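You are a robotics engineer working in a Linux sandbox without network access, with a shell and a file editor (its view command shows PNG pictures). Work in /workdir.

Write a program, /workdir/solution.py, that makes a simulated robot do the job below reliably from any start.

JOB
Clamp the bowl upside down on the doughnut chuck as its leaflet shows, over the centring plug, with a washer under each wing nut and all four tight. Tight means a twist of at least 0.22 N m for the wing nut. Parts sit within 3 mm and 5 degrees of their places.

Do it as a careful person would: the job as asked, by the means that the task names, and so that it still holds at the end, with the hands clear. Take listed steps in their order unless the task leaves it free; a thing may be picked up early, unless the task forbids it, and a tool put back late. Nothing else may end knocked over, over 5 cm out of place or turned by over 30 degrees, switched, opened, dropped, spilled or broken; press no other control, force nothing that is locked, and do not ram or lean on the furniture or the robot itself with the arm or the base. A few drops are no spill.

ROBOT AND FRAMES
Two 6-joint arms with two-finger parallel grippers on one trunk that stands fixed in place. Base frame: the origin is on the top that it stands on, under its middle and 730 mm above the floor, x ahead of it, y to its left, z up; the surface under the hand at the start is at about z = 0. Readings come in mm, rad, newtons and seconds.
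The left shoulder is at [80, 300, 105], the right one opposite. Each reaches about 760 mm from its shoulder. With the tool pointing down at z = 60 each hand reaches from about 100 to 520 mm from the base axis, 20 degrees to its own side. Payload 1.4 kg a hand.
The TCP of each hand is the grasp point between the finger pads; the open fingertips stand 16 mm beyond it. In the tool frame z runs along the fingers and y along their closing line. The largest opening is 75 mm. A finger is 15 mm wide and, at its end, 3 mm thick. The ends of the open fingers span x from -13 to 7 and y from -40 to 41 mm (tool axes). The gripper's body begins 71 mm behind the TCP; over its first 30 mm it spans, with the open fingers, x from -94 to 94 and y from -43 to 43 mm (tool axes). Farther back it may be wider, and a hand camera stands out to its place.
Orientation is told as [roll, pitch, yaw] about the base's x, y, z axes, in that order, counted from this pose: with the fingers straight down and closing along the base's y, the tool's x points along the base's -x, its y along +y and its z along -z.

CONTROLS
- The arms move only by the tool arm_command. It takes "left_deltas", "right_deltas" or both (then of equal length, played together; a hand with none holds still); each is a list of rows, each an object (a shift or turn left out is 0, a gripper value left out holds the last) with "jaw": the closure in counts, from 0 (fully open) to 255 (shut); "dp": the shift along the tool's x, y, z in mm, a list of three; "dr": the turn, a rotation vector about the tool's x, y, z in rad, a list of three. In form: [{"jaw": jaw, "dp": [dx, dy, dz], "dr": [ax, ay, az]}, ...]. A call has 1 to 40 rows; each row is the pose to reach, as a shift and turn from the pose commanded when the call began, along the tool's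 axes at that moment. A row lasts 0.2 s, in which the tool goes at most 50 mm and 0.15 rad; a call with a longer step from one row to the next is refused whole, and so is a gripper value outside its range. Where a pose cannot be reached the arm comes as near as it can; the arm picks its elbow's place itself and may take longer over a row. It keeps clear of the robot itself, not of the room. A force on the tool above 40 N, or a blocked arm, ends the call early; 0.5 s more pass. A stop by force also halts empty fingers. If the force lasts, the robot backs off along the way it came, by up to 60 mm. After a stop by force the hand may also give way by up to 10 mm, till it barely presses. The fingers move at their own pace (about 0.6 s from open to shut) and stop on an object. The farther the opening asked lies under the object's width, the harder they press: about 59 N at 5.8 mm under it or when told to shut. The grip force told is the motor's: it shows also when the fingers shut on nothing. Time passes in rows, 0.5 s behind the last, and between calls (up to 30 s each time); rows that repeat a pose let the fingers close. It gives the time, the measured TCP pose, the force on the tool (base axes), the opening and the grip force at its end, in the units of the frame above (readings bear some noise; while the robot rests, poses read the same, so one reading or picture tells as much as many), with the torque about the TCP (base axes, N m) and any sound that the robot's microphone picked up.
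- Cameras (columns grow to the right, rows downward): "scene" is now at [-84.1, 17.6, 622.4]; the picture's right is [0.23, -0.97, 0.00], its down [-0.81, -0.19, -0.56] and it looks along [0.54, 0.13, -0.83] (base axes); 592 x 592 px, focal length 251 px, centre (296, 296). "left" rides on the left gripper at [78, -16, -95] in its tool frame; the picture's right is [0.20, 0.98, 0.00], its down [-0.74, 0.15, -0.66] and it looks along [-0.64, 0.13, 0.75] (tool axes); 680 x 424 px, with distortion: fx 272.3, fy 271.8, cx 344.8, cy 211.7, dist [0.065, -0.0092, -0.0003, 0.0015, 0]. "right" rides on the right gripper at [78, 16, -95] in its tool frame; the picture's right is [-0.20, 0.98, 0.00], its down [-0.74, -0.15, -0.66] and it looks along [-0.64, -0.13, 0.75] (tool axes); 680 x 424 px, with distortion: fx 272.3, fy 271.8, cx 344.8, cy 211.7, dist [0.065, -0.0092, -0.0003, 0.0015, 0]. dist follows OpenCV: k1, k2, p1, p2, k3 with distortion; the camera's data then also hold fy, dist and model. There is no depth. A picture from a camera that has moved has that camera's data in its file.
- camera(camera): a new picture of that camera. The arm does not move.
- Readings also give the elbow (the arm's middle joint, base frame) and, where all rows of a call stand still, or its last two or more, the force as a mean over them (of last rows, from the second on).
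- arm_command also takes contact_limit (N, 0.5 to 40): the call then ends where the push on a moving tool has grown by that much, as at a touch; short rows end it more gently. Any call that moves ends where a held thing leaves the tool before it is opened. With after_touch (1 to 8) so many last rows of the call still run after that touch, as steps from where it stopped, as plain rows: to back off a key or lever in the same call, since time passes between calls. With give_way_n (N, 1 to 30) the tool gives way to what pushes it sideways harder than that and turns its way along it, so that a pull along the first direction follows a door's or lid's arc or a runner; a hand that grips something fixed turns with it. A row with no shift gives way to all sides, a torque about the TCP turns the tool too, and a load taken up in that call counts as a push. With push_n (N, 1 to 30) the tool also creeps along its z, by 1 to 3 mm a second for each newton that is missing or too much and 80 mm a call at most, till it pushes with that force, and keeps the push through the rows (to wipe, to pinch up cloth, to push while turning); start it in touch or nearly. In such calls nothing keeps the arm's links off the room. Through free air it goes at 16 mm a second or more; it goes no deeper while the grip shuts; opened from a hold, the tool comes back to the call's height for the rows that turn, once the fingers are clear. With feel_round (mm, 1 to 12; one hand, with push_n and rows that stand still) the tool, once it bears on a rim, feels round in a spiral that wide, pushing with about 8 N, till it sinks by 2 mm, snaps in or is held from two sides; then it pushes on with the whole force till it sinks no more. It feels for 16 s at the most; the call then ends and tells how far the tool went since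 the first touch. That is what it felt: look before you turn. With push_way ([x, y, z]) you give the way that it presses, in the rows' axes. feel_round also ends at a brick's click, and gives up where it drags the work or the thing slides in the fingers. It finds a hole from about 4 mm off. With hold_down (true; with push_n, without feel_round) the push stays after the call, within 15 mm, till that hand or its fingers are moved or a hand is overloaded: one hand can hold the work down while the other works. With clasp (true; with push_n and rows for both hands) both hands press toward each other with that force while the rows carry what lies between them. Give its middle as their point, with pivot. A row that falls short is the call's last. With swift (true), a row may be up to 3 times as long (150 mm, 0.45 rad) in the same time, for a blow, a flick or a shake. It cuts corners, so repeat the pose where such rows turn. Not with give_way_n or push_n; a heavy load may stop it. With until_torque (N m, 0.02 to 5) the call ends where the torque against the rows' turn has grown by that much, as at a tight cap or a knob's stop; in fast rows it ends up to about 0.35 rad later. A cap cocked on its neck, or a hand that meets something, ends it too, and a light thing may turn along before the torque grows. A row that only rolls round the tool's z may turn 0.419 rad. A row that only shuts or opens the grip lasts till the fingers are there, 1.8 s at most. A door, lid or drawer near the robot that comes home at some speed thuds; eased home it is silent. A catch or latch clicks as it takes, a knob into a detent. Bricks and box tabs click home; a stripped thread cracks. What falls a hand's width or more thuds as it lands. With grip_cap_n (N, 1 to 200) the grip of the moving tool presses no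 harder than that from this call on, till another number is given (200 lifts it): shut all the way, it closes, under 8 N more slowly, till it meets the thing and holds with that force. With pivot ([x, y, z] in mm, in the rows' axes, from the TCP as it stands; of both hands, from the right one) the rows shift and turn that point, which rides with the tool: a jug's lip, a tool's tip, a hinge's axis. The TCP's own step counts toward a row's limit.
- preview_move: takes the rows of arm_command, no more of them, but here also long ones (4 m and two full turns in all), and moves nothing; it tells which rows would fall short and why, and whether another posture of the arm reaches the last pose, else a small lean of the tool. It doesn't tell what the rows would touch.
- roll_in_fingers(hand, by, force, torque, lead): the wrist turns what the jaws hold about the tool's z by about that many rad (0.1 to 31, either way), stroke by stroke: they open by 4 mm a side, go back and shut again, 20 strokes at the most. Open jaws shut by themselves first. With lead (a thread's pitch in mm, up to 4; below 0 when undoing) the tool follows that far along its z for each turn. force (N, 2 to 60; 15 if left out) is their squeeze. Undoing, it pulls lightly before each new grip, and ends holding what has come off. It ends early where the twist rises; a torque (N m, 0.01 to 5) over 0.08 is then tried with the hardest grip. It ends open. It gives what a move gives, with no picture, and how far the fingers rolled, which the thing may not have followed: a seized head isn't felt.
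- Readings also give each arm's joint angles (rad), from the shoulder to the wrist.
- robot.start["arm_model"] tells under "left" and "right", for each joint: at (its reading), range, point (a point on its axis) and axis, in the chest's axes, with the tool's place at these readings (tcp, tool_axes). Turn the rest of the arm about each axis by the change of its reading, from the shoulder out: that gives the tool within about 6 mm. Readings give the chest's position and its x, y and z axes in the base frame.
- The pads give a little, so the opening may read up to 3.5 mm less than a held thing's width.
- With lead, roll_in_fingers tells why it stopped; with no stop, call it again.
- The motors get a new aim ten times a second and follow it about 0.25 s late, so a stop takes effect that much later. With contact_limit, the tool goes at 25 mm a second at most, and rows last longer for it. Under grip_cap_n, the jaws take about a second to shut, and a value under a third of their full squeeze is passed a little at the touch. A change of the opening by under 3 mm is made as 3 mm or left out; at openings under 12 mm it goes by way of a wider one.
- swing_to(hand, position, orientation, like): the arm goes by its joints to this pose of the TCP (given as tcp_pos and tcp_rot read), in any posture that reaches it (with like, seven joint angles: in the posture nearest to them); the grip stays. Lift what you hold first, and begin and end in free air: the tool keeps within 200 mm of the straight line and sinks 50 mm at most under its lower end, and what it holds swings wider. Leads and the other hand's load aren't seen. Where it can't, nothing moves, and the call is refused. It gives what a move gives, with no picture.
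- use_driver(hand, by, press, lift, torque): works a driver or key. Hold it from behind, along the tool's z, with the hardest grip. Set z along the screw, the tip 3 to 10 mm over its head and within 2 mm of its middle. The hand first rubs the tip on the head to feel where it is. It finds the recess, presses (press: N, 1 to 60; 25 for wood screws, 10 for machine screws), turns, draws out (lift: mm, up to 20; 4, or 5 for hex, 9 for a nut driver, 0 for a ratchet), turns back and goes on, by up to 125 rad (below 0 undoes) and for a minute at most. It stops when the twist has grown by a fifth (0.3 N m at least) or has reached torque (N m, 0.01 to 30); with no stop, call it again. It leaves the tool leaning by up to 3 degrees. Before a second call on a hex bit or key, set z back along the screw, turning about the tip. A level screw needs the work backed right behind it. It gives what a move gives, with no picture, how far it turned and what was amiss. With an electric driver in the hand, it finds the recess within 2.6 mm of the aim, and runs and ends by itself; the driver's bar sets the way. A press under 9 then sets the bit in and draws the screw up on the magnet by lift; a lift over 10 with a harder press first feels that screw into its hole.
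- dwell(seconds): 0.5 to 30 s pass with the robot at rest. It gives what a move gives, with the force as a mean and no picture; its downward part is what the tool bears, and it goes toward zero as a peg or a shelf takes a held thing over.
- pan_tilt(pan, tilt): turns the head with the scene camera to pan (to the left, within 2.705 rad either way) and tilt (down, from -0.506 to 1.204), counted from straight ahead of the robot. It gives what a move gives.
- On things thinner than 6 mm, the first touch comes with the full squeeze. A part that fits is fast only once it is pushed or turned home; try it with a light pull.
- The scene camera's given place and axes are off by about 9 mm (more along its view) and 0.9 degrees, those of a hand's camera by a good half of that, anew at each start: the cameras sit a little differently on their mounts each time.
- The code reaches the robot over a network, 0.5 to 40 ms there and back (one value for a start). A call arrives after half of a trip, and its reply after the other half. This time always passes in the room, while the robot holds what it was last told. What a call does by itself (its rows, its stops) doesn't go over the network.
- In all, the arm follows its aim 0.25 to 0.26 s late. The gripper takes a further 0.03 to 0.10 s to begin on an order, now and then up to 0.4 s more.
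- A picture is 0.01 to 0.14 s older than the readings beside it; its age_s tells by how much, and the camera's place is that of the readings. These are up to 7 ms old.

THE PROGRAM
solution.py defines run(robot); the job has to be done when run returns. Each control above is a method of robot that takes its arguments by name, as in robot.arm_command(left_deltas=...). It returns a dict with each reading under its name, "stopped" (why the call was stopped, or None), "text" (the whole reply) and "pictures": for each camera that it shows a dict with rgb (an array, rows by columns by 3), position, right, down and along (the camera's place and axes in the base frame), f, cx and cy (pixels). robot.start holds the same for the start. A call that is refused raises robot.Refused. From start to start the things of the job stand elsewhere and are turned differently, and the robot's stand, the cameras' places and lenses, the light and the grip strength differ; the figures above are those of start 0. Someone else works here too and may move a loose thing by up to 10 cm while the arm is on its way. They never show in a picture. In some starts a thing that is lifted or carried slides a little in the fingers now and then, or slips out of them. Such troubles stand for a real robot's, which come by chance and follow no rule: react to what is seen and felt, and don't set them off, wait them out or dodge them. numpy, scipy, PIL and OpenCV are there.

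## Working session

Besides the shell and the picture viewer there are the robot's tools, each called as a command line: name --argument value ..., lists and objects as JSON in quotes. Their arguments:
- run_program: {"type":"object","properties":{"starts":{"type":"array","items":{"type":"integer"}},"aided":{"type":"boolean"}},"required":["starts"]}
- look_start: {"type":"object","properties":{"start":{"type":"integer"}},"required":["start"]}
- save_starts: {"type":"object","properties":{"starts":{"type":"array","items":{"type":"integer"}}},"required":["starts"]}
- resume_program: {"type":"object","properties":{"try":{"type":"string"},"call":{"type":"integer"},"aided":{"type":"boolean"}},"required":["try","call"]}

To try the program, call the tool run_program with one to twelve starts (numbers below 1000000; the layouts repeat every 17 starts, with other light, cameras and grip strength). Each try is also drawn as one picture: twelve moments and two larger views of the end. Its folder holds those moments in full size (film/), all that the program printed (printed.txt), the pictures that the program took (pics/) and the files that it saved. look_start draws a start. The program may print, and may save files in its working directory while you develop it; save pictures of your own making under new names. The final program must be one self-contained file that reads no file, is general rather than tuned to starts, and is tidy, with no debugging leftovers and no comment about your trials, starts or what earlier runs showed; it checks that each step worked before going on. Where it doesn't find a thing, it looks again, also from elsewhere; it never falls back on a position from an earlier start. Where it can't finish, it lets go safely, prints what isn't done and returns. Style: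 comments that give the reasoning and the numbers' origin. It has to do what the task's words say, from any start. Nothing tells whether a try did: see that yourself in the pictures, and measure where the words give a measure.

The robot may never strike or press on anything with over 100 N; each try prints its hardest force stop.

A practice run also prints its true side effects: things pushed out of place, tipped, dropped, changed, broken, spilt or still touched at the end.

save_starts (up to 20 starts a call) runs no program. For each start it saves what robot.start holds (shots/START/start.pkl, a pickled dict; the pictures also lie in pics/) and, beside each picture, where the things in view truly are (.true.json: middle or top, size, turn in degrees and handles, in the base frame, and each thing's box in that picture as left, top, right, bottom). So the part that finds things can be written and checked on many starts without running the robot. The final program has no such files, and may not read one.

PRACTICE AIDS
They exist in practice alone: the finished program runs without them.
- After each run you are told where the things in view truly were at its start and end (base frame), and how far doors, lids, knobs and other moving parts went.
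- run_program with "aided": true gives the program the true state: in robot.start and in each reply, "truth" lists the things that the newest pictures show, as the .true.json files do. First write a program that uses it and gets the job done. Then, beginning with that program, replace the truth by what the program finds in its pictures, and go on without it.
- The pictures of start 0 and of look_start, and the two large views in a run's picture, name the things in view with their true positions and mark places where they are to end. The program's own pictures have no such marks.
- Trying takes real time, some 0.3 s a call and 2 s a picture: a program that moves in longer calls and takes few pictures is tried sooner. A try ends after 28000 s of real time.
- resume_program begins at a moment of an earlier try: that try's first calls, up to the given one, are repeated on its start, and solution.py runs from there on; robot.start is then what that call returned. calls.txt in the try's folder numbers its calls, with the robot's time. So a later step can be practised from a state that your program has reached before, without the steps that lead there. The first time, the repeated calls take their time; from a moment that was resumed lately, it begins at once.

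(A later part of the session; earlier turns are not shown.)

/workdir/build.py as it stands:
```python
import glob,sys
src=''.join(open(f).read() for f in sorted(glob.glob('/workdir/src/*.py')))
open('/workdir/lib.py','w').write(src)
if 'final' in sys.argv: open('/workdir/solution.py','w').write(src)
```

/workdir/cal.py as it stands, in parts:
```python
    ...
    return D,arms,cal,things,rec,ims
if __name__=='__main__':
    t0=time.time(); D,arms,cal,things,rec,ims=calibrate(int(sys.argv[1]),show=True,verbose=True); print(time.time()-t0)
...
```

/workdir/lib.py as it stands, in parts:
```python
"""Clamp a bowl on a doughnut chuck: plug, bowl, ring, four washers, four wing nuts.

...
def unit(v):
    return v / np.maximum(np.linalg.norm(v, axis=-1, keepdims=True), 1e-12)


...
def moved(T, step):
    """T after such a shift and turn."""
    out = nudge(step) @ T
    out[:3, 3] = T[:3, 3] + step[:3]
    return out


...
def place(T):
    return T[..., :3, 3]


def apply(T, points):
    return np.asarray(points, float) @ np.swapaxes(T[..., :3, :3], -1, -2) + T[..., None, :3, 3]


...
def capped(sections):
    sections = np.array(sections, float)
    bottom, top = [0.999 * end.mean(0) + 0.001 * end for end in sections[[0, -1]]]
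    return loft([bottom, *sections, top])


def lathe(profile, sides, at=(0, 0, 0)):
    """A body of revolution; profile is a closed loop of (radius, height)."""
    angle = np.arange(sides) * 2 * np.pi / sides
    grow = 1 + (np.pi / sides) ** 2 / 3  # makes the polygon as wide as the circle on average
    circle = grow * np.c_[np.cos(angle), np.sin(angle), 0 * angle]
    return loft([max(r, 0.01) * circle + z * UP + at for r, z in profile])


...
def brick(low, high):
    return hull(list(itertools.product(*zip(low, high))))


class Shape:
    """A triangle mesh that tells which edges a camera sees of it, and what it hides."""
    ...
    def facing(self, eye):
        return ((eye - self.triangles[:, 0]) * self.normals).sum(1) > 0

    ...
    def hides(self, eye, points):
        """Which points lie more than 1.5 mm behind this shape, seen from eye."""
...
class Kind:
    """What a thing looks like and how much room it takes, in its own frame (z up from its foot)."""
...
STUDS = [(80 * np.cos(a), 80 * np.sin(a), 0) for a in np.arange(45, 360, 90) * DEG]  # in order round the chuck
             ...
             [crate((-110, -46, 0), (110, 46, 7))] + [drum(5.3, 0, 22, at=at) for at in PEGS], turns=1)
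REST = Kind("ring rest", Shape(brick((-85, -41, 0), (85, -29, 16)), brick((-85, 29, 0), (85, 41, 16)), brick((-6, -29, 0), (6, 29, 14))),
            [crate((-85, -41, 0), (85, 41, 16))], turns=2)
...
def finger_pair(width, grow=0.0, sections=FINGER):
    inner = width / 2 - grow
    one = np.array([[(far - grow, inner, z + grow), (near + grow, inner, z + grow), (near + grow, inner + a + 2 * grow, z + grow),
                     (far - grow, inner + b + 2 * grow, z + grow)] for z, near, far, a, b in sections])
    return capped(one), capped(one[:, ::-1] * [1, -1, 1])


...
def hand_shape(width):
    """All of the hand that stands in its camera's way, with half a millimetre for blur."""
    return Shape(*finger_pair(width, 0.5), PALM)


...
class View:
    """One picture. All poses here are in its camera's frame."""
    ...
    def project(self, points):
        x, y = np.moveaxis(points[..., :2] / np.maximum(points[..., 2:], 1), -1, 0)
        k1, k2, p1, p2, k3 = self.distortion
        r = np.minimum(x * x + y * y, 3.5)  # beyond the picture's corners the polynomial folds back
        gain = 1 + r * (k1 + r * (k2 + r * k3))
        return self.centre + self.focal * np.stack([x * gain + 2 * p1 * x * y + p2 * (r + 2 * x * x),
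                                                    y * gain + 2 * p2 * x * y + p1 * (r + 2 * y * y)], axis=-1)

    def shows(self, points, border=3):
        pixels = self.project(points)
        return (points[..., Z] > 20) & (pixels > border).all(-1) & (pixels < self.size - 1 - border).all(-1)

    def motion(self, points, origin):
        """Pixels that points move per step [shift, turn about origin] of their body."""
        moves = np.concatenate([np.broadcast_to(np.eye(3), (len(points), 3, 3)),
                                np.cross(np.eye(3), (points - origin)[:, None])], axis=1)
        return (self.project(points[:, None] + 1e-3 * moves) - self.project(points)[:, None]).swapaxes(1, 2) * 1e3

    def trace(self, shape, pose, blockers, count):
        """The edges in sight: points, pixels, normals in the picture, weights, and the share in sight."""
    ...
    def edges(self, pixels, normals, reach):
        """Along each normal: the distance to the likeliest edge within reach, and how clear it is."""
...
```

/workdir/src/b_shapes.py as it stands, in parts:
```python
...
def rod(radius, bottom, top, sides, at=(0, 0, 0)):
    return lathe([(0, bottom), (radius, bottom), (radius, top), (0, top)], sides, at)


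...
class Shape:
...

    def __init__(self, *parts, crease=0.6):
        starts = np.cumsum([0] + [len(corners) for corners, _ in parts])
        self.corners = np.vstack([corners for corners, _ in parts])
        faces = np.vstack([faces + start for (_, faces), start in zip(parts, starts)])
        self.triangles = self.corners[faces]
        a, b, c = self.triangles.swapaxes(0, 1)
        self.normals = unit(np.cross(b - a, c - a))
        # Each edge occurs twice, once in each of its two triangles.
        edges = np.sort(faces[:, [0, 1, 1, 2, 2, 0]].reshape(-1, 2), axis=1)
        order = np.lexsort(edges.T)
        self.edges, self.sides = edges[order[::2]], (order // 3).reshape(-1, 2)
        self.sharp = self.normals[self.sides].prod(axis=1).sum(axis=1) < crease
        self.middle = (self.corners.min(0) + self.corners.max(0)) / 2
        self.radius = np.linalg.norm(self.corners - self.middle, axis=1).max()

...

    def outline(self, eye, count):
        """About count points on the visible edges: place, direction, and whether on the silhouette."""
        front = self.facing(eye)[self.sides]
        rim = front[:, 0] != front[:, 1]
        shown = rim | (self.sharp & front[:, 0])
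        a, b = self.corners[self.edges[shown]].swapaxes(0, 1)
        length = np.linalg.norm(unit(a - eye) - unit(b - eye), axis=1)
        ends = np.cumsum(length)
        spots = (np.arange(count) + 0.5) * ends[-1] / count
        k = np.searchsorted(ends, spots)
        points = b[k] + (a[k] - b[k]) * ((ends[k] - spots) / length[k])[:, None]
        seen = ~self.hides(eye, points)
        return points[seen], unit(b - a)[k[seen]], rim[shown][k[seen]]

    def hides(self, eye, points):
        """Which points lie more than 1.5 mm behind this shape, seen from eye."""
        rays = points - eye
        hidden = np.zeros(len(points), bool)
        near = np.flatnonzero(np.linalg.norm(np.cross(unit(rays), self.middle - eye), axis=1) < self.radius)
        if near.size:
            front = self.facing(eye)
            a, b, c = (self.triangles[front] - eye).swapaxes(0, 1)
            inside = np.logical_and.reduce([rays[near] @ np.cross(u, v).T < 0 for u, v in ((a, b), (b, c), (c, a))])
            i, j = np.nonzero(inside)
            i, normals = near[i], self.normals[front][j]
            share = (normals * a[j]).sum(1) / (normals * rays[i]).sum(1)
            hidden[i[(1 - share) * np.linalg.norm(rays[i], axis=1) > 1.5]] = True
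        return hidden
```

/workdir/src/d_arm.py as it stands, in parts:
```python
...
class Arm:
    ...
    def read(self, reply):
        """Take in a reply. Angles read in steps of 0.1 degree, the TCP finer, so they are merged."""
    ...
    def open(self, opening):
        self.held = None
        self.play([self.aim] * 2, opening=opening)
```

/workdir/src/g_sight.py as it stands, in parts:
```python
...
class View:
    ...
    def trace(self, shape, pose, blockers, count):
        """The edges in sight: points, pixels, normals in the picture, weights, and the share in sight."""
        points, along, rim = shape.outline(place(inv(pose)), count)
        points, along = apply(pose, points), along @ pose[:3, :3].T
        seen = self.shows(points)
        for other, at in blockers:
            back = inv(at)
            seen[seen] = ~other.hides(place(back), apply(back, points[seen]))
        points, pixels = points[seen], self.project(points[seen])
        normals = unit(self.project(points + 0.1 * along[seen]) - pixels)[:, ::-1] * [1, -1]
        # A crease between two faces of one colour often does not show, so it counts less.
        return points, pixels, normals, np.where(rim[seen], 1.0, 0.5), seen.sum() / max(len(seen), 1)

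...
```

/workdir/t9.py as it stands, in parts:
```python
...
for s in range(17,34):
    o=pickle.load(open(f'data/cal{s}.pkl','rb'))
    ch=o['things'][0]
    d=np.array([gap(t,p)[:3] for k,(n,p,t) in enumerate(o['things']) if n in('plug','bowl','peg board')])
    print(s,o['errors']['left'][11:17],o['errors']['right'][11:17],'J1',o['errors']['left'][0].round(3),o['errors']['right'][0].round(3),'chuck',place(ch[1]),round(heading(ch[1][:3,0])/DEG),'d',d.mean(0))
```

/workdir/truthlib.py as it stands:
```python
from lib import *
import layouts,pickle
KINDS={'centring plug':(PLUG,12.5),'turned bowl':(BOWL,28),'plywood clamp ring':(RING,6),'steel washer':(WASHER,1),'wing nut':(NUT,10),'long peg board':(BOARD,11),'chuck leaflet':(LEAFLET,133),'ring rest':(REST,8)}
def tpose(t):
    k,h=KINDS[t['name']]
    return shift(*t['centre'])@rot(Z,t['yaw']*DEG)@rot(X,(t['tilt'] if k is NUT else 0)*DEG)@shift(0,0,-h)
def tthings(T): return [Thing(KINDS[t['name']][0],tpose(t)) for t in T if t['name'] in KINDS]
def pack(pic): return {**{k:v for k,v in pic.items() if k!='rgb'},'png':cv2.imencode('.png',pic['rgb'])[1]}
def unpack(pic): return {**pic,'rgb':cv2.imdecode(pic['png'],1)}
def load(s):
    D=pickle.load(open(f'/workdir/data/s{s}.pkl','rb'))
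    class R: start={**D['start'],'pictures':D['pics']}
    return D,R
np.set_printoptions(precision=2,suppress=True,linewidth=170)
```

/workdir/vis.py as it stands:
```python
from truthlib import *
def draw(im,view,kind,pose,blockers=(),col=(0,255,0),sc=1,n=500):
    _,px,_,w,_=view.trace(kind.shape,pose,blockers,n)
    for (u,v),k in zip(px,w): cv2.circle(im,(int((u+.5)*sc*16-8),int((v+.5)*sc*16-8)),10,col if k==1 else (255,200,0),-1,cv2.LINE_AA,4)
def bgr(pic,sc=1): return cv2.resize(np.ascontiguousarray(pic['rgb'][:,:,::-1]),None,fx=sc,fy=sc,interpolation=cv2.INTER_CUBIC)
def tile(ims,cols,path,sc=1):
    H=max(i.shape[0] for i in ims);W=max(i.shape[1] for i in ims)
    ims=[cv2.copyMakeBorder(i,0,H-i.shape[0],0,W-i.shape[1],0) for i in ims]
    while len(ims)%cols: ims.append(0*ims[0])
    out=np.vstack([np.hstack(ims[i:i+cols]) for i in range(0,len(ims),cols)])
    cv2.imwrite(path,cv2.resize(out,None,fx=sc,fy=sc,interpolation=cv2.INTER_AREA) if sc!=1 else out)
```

```bash
cd /workdir && cat > sfit.py <<'EOF'
import sys; from vis import *
from multiprocessing import Pool
cv2.setNumThreads(1)
def wing(P): return [tuple(p) for p in np.reshape(P,(-1,2))]
def prism(poly,h,way):
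    p=np.array(poly); 
    return capped([[(way*x,y,z) for x,z in (p if way>0 else p[::-1])] for y in (h,-h)])
M={
'chuck':(lambda R,b,t,pr,pt,sr,st,sR:Shape(rod(R,b,t,48),rod(pr,t,pt,12),*[lathe([(0,t),(sr,t),(sr,st-.7),(sr-.7,st),(0,st)],12,np.array(a)*sR/80) for a in STUDS]),[95,30,48,4.8,58,4,103,80],[.5,2,.01,1,2,1,2,.02]),
'plug':(lambda R,a,r,b,k,t:Shape(lathe([(0,0),(R,0),(R,a),(r,b),(k,b),(k,t),(0,t)],36),crease=.8),[53.5,5,51,8,15.5,25],[.15,2,2,2,1,.3]),
'bowl':(lambda a,b,c,d,e,f,g,h,i,t:Shape(lathe([(0,0),(a,0),(b,10),(c,20),(d,29),(e,37),(f,43),(g,h),(i,t),(0,t)],36)),[61.5,60.4,57.5,52.3,44.7,32,22,45,24.5,56],[.2,2,2,2,2,3,2,2,2,.3]),
'ring':(lambda R,t,a,b,h,c:Shape(lathe([(a,0),(R,0),(R,t),(a,t)],48),lathe([(b,0),(a,0),(a,c),(b,c)],32),*[rod(h,t-1,t+.02,12,at) for at in STUDS]),[95,12,47,44.5,5.3,12],[.2,.3,2,2,1,1]),
'washer':(lambda a,R,t:Shape(lathe([(a,0),(R,0),(R,t),(a,t)],24)),[4.5,11.8,2],[1,1,.5]),
'peg board':(lambda a,b,t,r,s,p,u,y,x1,x2:Shape(brick((-a,-b,0),(a,b,t)),*[lathe([(0,t),(r,t),(r,s),(p,s),(p,u),(0,u)],12,(x,y,0)) for x in (-x2,-x1,x1,x2)]),[110,46,6,5.3,18,3,22,-24,28,84],[.2,.2,2,1,.1,1,.3,1,.05,.05]),
'wing nut':(lambda b,r0,r1,h,t,*W:Shape(lathe([(b,0),(r0,0),(r1,h),(b,h)],16),prism(wing(W),t,1),prism(wing(W),t,-1)),[4.3,8,6.5,10,1.3,*np.ravel(WING)],[1,1,1,1,.5]+[.7]*18),
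'fingers':(lambda w,*P:Shape(*finger_pair(w,sections=[(-62,P[0],P[1]-11,27,8),(-51,P[0],P[1],P[2],P[3]),(P[4],P[0],P[5],P[6],P[7]),(P[8],P[0],P[9],P[10],P[11])]),crease=-1),[0,5,-71,21,7,0,-20.5,6,4,16.3,-5.5,3,3],[1,1,5,3,3,3,3,2,2,1,2,1,1]),
}
def idx_outline(sh,eye,count):
    front=sh.facing(eye)[sh.sides]; rim=front[:,0]!=front[:,1]; shown=rim|(sh.sharp&front[:,0]); E=sh.edges[shown]
    a,b=sh.corners[E].swapaxes(0,1); ln=np.linalg.norm(unit(a-eye)-unit(b-eye),axis=1); ends=np.cumsum(ln); sp=(np.arange(count)+.5)*ends[-1]/count; k=np.searchsorted(ends,sp)
    return E[k],((ends[k]-sp)/ln[k])[:,None],rim[shown][k]
KN={k.name:k for k in (CHUCK,PLUG,BOWL,RING,WASHER,NUT,BOARD,REST,LEAFLET)}
def gather(name):
    out=[]
    for s in range(17,34):
        D,R=load(s); o=pickle.load(open(f'data/cal{s}.pkl','rb'))
        recs=[(i,k) for i,n,f,k in o['rec'] if n==name and i>1 and np.linalg.norm(place(f[0]))<(420 if KN[name].shape.radius>30 else 260)] if name!='fingers' else [(i,None) for i in range(2,len(D['log']))][::2]
        for i,k in recs[:14]:
            l=D['log'][i]; C,on=o['cams'][i]; v=View.of(unpack(l['pic'])); v.lab=v.lab.astype(np.float16); v.tensor=None
            if k is None: out.append([v,inv(on),[(Shape(PALM),inv(on))],l['width'],(s,i)])
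            else: out.append([v,inv(C)@o['things'][k][1],[(KN[n].shape,inv(C)@p) for j,(n,p,t) in enumerate(o['things']) if j!=k and n!='leaflet' and n!='ring rest']+[(hand_shape(l['width']),inv(on))],0,(s,i)])
    return out
def fit(name):
    build,p0,sig=M[name]; p0=np.array(p0,float); p=p0.copy(); n=len(p); S=gather(name)[:110]
    ps=np.array([1,1,2,.004,.004,.004]) if name!='wing nut' else np.array([1,1,1.5,.05,.05,.05])
    for e in S: e.append(e[1].copy())
    for reach in (4,3,2,2,2):
        H=np.diag(np.array(sig,float)**-2); g=H@(p0-p); back=[]; rs=[]; cache={}
        for e in S:
            v0,T,bl,w,_,T0=e; w=round(w*5)/5
            v=View(v0.lab.astype(np.float32),v0.focal,v0.centre,v0.distortion)
            if w not in cache:
                off=np.zeros(n); off[0]=w; sh=build(*(p+off)); cache[w]=sh,np.array([(build(*(p+off+1e-3*d)).corners-sh.corners)/1e-3 for d in np.eye(n)])
            sh,dV=cache[w]; eye=place(inv(T)); E,t,rim=idx_outline(sh,eye,400 if sh.radius>30 else 150)
            P=sh.corners[E[:,0]]*t+sh.corners[E[:,1]]*(1-t); ok=~sh.hides(eye,P)&v.shows(apply(T,P))
            for o,at in bl: ok[ok]=~o.hides(place(inv(at)),apply(inv(at)@T,P[ok]))
            E,t,rim,P=E[ok],t[ok],rim[ok],apply(T,P[ok]); d=unit(sh.corners[E[:,1]]-sh.corners[E[:,0]])@T[:3,:3].T
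            px=v.project(P); nr=unit(v.project(P+.1*d)-px)[:,::-1]*[1,-1]; off,clear=v.edges(px,nr,reach)
            Jp=(nr[:,None]@v.motion(P,place(T)))[:,0]
            Js=np.einsum('ij,kij->ik',Jp[:,:3]@T[:3,:3],dV[:,E[:,0]]*t+dV[:,E[:,1]]*(1-t))
            wt=.1*clear*np.where(rim,1,.5)/.25/(1+(off/(.35*reach))**2); rs.append(np.average(off**2,weights=wt)**.5)
            A=Jp.T*wt@Jp+np.diag(ps**-2); B=Jp.T*wt@Js; a=Jp.T*wt@off+ps**-2*gap(T,T0)
            H+=Js.T*wt@Js-B.T@np.linalg.solve(A,B); g+=Js.T*wt@off-B.T@np.linalg.solve(A,a); back.append((A,B,a))
        dp=np.linalg.solve(H,g); p+=dp
        for e,(A,B,a) in zip(S,back): e[1]=moved(e[1],np.linalg.solve(A,a-B@dp))
    print(name,len(S),'rms',np.median(rs).round(2),'\n  ',p,'\n  +-',np.sqrt(np.diag(np.linalg.inv(H))),'\n   depth bias',np.mean([np.linalg.norm(place(e[1]))-np.linalg.norm(place(e[5])) for e in S]).round(2),flush=True)
    ims=[]
    for e in S[::len(S)//6][:6]:
        s,i=e[4]; im=bgr(unpack(load(s)[0]['log'][i]['pic']),4); off=np.zeros(n); off[0]=e[3]; k=Kind('',build(*(p+off)),[])
        draw(im,e[0],k,e[1],e[2],sc=4,n=150 if k.shape.radius<30 else 400); px=e[0].trace(k.shape,e[1],e[2],200)[1]*4; c=(px.min(0)+px.max(0))/2; h=int(np.ptp(px,axis=0).max()/2+20)
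        ims.append(cv2.resize(cv2.getRectSubPix(im,(2*h,2*h),tuple(c)),(500,500),interpolation=cv2.INTER_AREA)[::-1,::-1])
    tile(ims,3,f'view/sf_{name.replace(" ","")}.png')
if __name__=='__main__': Pool(2).map(fit,sys.argv[1:] or list(M),1)
EOF
export OMP_NUM_THREADS=1 OPENBLAS_NUM_THREADS=1; time python3 sfit.py
```

```text
chuck 61 rms 0.27 
   [ 94.67  30.39  48.     4.58  58.07   3.75 104.61  79.99] 
  +- [0.05 0.09 0.01 0.09 0.24 0.02 0.15 0.02] 
   depth bias 0.22
plug 77 rms 0.41 
   [54.12  4.41 51.38  8.42 15.7  23.11] 
  +- [0.05 0.16 0.04 0.08 0.04 0.11] 
   depth bias -0.06
bowl 31 rms 0.24 
   [61.48 60.51 57.46 52.26 44.57 32.56 22.53 44.07 24.44 55.93] 
  +- [0.09 0.09 0.09 0.12 0.2  1.62 0.15 0.23 0.05 0.12] 
   depth bias -0.07
ring 61 rms 0.41 
   [95.25 11.15 46.76 43.77  4.23 11.44] 
  +- [0.07 0.07 0.05 0.05 0.09 0.07] 
   depth bias -0.2
washer 110 rms 0.24 
   [ 4.52 12.03  0.43] 
  +- [0.03 0.02 0.06] 
   depth bias 0.23
peg board 81 rms 0.3 
   [110.29  46.01   6.67   5.12  18.05   3.04  21.26 -24.1   28.01  84.03] 
  +- [0.07 0.04 0.07 0.07 0.09 0.05 0.11 0.06 0.04 0.05] 
   depth bias -0.25
wing nut 84 rms 0.35 
   [ 4.72  7.95  6.11 10.09  0.37  7.55  1.45 12.01  3.1  16.87  8.21 18.46 11.45 19.42 15.15 17.84 18.65 14.12 19.55 10.04 16.62  6.38 10.  ] 
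  +- [0.11 0.07 0.08 0.08 0.06 0.15 0.17 0.25 0.2  0.25 0.32 0.21 0.51 0.1  0.27 0.18 0.18 0.21 0.13 0.2  0.25 0.1  0.23] 
   depth bias 0.04
fingers 110 rms 0.38 
   [  1.59   4.85 -55.48  24.53   7.    -9.92 -28.52   7.47   4.    17.26  -7.57   2.59   3.  ] 
  +- [0.17 0.21 0.97 0.12 3.   0.31 0.38 0.08 2.   0.3  0.3  0.07 1.  ] 
   depth bias -0.09
real	0m50.208s
user	1m29.335s
sys	0m1.345s
```

```bash
cd /workdir && python3 - <<'EOF'
import cv2,numpy as np
ims=[cv2.imread(f'view/sf_{n}.png')[:500] for n in ('plug','ring','washer','wingnut')]
cv2.imwrite('view/a.png',np.vstack(ims)[:, :1500])
EOF
```

```text
(no output)
```

View /workdir/view/a.png

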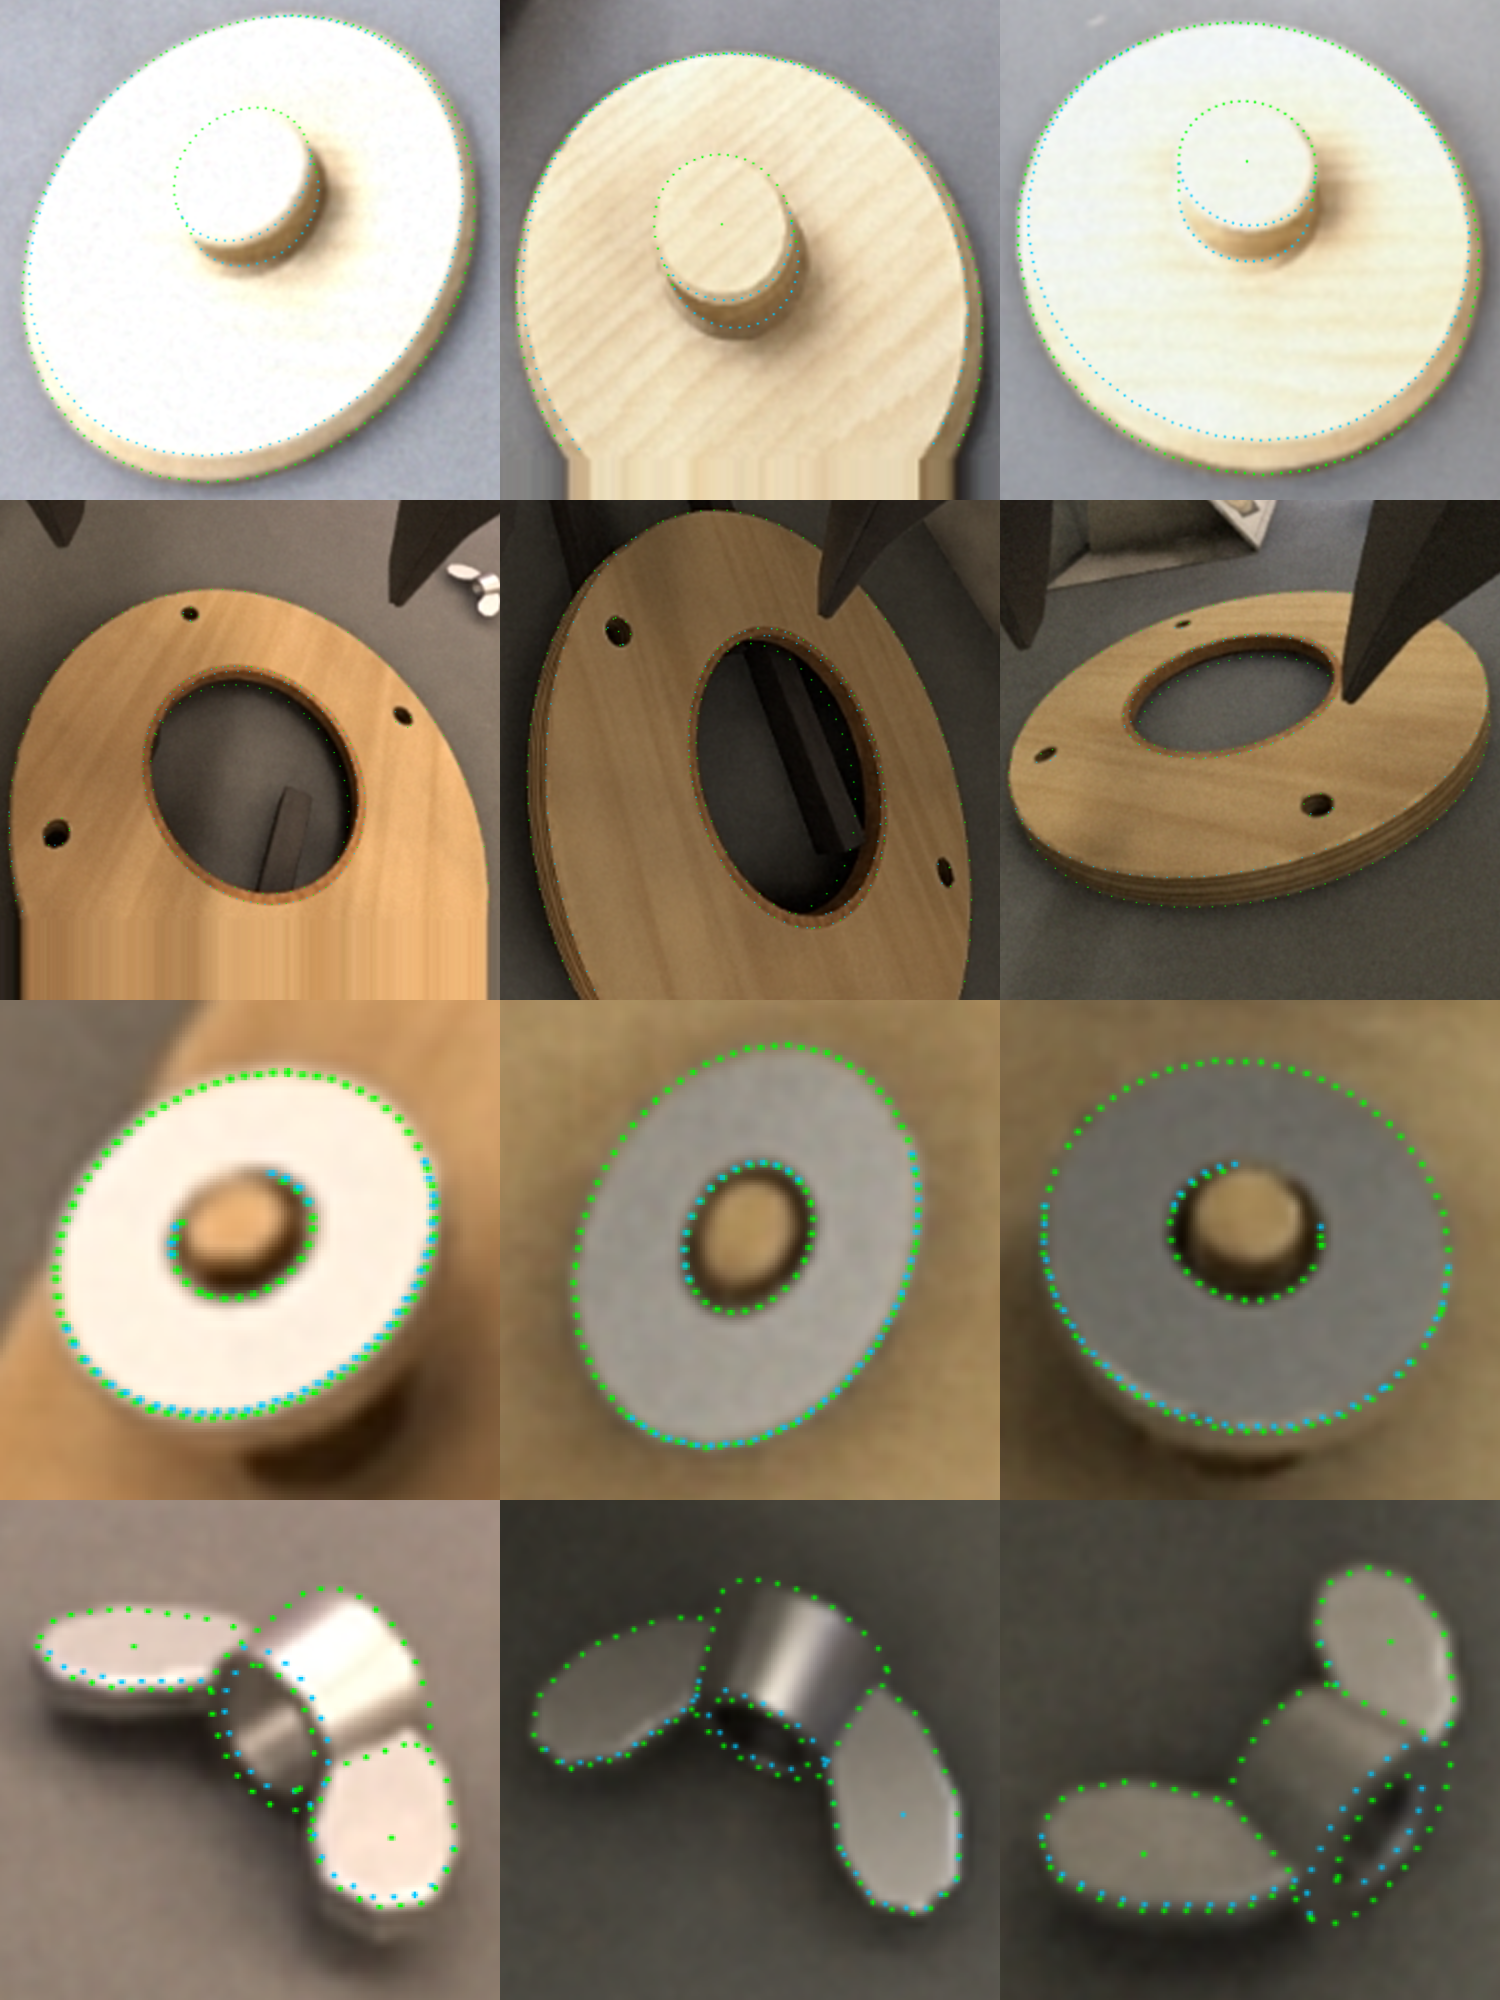

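```bash
cd /workdir && python3 - <<'EOF'
p='/workdir/src/b_shapes.py'; s=open(p).read()
a=s.index("    def outline"); b=s.index("    def hides")
s=s[:a]+'''    def visible_edges(self, eye):
        """The ends of the silhouette's edges and of the creases in front, their apparent length, their weight."""
        facing = self.facing(eye)
        front = facing[self.sides]
        rim = front[:, 0] != front[:, 1]
        shown = rim | (self.sharp & front[:, 0])
        a, b = unit(self.corners[self.edges[shown]] - eye).swapaxes(0, 1)
        length = np.linalg.norm(a - b, axis=1)
        # A crease often does not show. Nor does the far edge of a strip only a few pixels wide.
        rays = unit(self.triangles[self.sides[shown]] - eye)
        breadth = (np.abs(np.linalg.det(rays)) * front[shown]).max(1) / (length + 1e-9)
        weight = np.where(rim[shown], 1.0, 0.6) * np.where(self.sharp[shown], np.clip(breadth / 0.018, 0.3, 1) ** 2, 1)
        return self.edges[shown], length, weight

    def outline(self, eye, count):
        """About count points on the visible edges: place, direction and weight."""
        edges, length, weight = self.visible_edges(eye)
        a, b = self.corners[edges].swapaxes(0, 1)
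        ends = np.cumsum(length)
        spots = (np.arange(count) + 0.5) * ends[-1] / count
        k = np.searchsorted(ends, spots)
        points = b[k] + (a[k] - b[k]) * ((ends[k] - spots) / length[k])[:, None]
        seen = ~self.hides(eye, points)
        return points[seen], unit(b - a)[k[seen]], weight[k[seen]]

'''+s[b:]
s=s.replace('''def __init__(self, *parts, crease=0.6):''','''def __init__(self, *parts, crease=0.7):''')
open(p,'w').write(s)
p='/workdir/src/g_sight.py'; s=open(p).read()
s=s.replace("points, along, rim = shape","points, along, weights = shape").replace('''        # A crease between two faces of one colour often does not show, so it counts less.
''','').replace("np.where(rim[seen], 1.0, 0.5)","weights[seen]")
open(p,'w').write(s)
p='/workdir/sfit.py'; s=open(p).read()
a=s.index("def idx_outline"); b=s.index("KN=")
s=s[:a]+'''def idx_outline(sh,eye,count):
    E,ln,w=sh.visible_edges(eye); ends=np.cumsum(ln); sp=(np.arange(count)+.5)*ends[-1]/count; k=np.searchsorted(ends,sp)
    return E[k],((ends[k]-sp)/ln[k])[:,None],w[k]
'''+s[b:]
s=s.replace("np.where(rim,1,.5)","rim")
import re
s=re.sub(r"'plug':.*","'plug':(lambda R,a,r,b,k,c,k2,t:Shape(lathe([(0,0),(R,0),(R-.3,a),(r,b),(k,c),(k2,t),(0,t)],36),crease=.9),[54,2,51.4,7,15.7,6,15.7,25],[.3,2,2,2,1,2,1,.3]),",s)
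s=re.sub(r"'ring':.*","'ring':(lambda R,t,a,b,h,c,b2,z:Shape(lathe([(a,0),(R,0),(R,t),(a,t)],48),lathe([(b2,z),(a,z),(a,c),(b,c)],32),*[rod(h,t-1,t+.02,12,at) for at in STUDS]),[95,12,47,44,4.5,12,44,3],[.2,.1,2,2,1,1,2,4]),",s)
s=s.replace("[4.5,11.8,2],[1,1,.5]","[4.5,12,2],[1,1,.02]").replace("[1,1,1,1,.5]+","[1,1,1,1,.02]+")
s=s.replace("[0,5,-71,21,7,0,-20.5,6,4,16.3,-5.5,3,3]","[1,5,-60,24,7,-8,-27,7.3,4,17,-7,2.6,3]")
s=s.replace("for reach in (4,3,2,2,2)","for reach in (4,3,3,2,2,2)")
open(p,'w').write(s)
EOF
sed -i 's/col if k==1 else (255,200,0)/col if k>.7 else (255,200,0) if k>.4 else (255,0,255)/' vis.py
python3 build.py; export OMP_NUM_THREADS=1 OPENBLAS_NUM_THREADS=1; time python3 sfit.py; python3 - <<'EOF'
import cv2,numpy as np
ims=[cv2.imread(f'view/sf_{n}.png')[500:] for n in ('plug','chuck','fingers')]
cv2.imwrite('view/a.png',np.vstack(ims)[:, :1500])
EOF
```

```text
chuck 61 rms 0.27 
   [ 94.68  30.42  48.     4.55  58.44   3.75 104.66  79.99] 
  +- [0.05 0.08 0.01 0.1  0.3  0.02 0.15 0.02] 
   depth bias 0.21
plug 77 rms 0.39 
   [54.68  3.92 51.48  8.54 15.72  6.44 15.88 22.79] 
  +- [0.06 0.08 0.04 0.09 0.1  0.18 0.05 0.11] 
   depth bias 0.07
bowl 31 rms 0.22 
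   [61.53 60.5  57.45 52.23 44.51 32.51 22.61 44.09 24.44 55.88] 
  +- [0.11 0.09 0.09 0.12 0.21 1.6  0.14 0.22 0.05 0.13] 
   depth bias -0.07
ring 61 rms 0.4 
   [95.27 11.26 46.96 43.87  4.31 11.7  44.39  3.82] 
  +- [0.07 0.06 0.05 0.08 0.12 0.08 0.22 0.17] 
   depth bias -0.03
washer 110 rms 0.24 
   [ 4.44 11.96  1.99] 
  +- [0.03 0.02 0.02] 
   depth bias -0.06
peg board 81 rms 0.25 
   [110.36  46.15   6.79   5.45  18.02   3.03  21.57 -24.2   28.    84.02] 
  +- [0.08 0.04 0.08 0.1  0.1  0.07 0.16 0.08 0.04 0.05] 
   depth bias -0.25
wing nut 84 rms 0.29 
   [ 4.53  8.    6.37 10.22  1.29  7.61  1.53 11.95  3.11 16.8   8.14 18.43 11.47 19.36 15.09 17.88 18.6  14.1  19.61  9.96 16.58  6.37 10.06] 
  +- [0.14 0.08 0.09 0.09 0.02 0.15 0.19 0.29 0.23 0.29 0.36 0.22 0.55 0.12 0.31 0.21 0.21 0.24 0.16 0.23 0.28 0.1  0.25] 
   depth bias -0.02
fingers 110 rms 0.3 
   [  1.43   5.29 -54.34  24.36   7.   -10.82 -28.58   7.43   4.    16.86  -7.45   2.41   3.  ] 
  +- [0.17 0.2  1.02 0.11 3.   0.28 0.36 0.08 2.   0.28 0.29 0.06 1.  ] 
   depth bias -0.26
real	0m53.708s
user	1m38.165s
sys	0m1.406s
```

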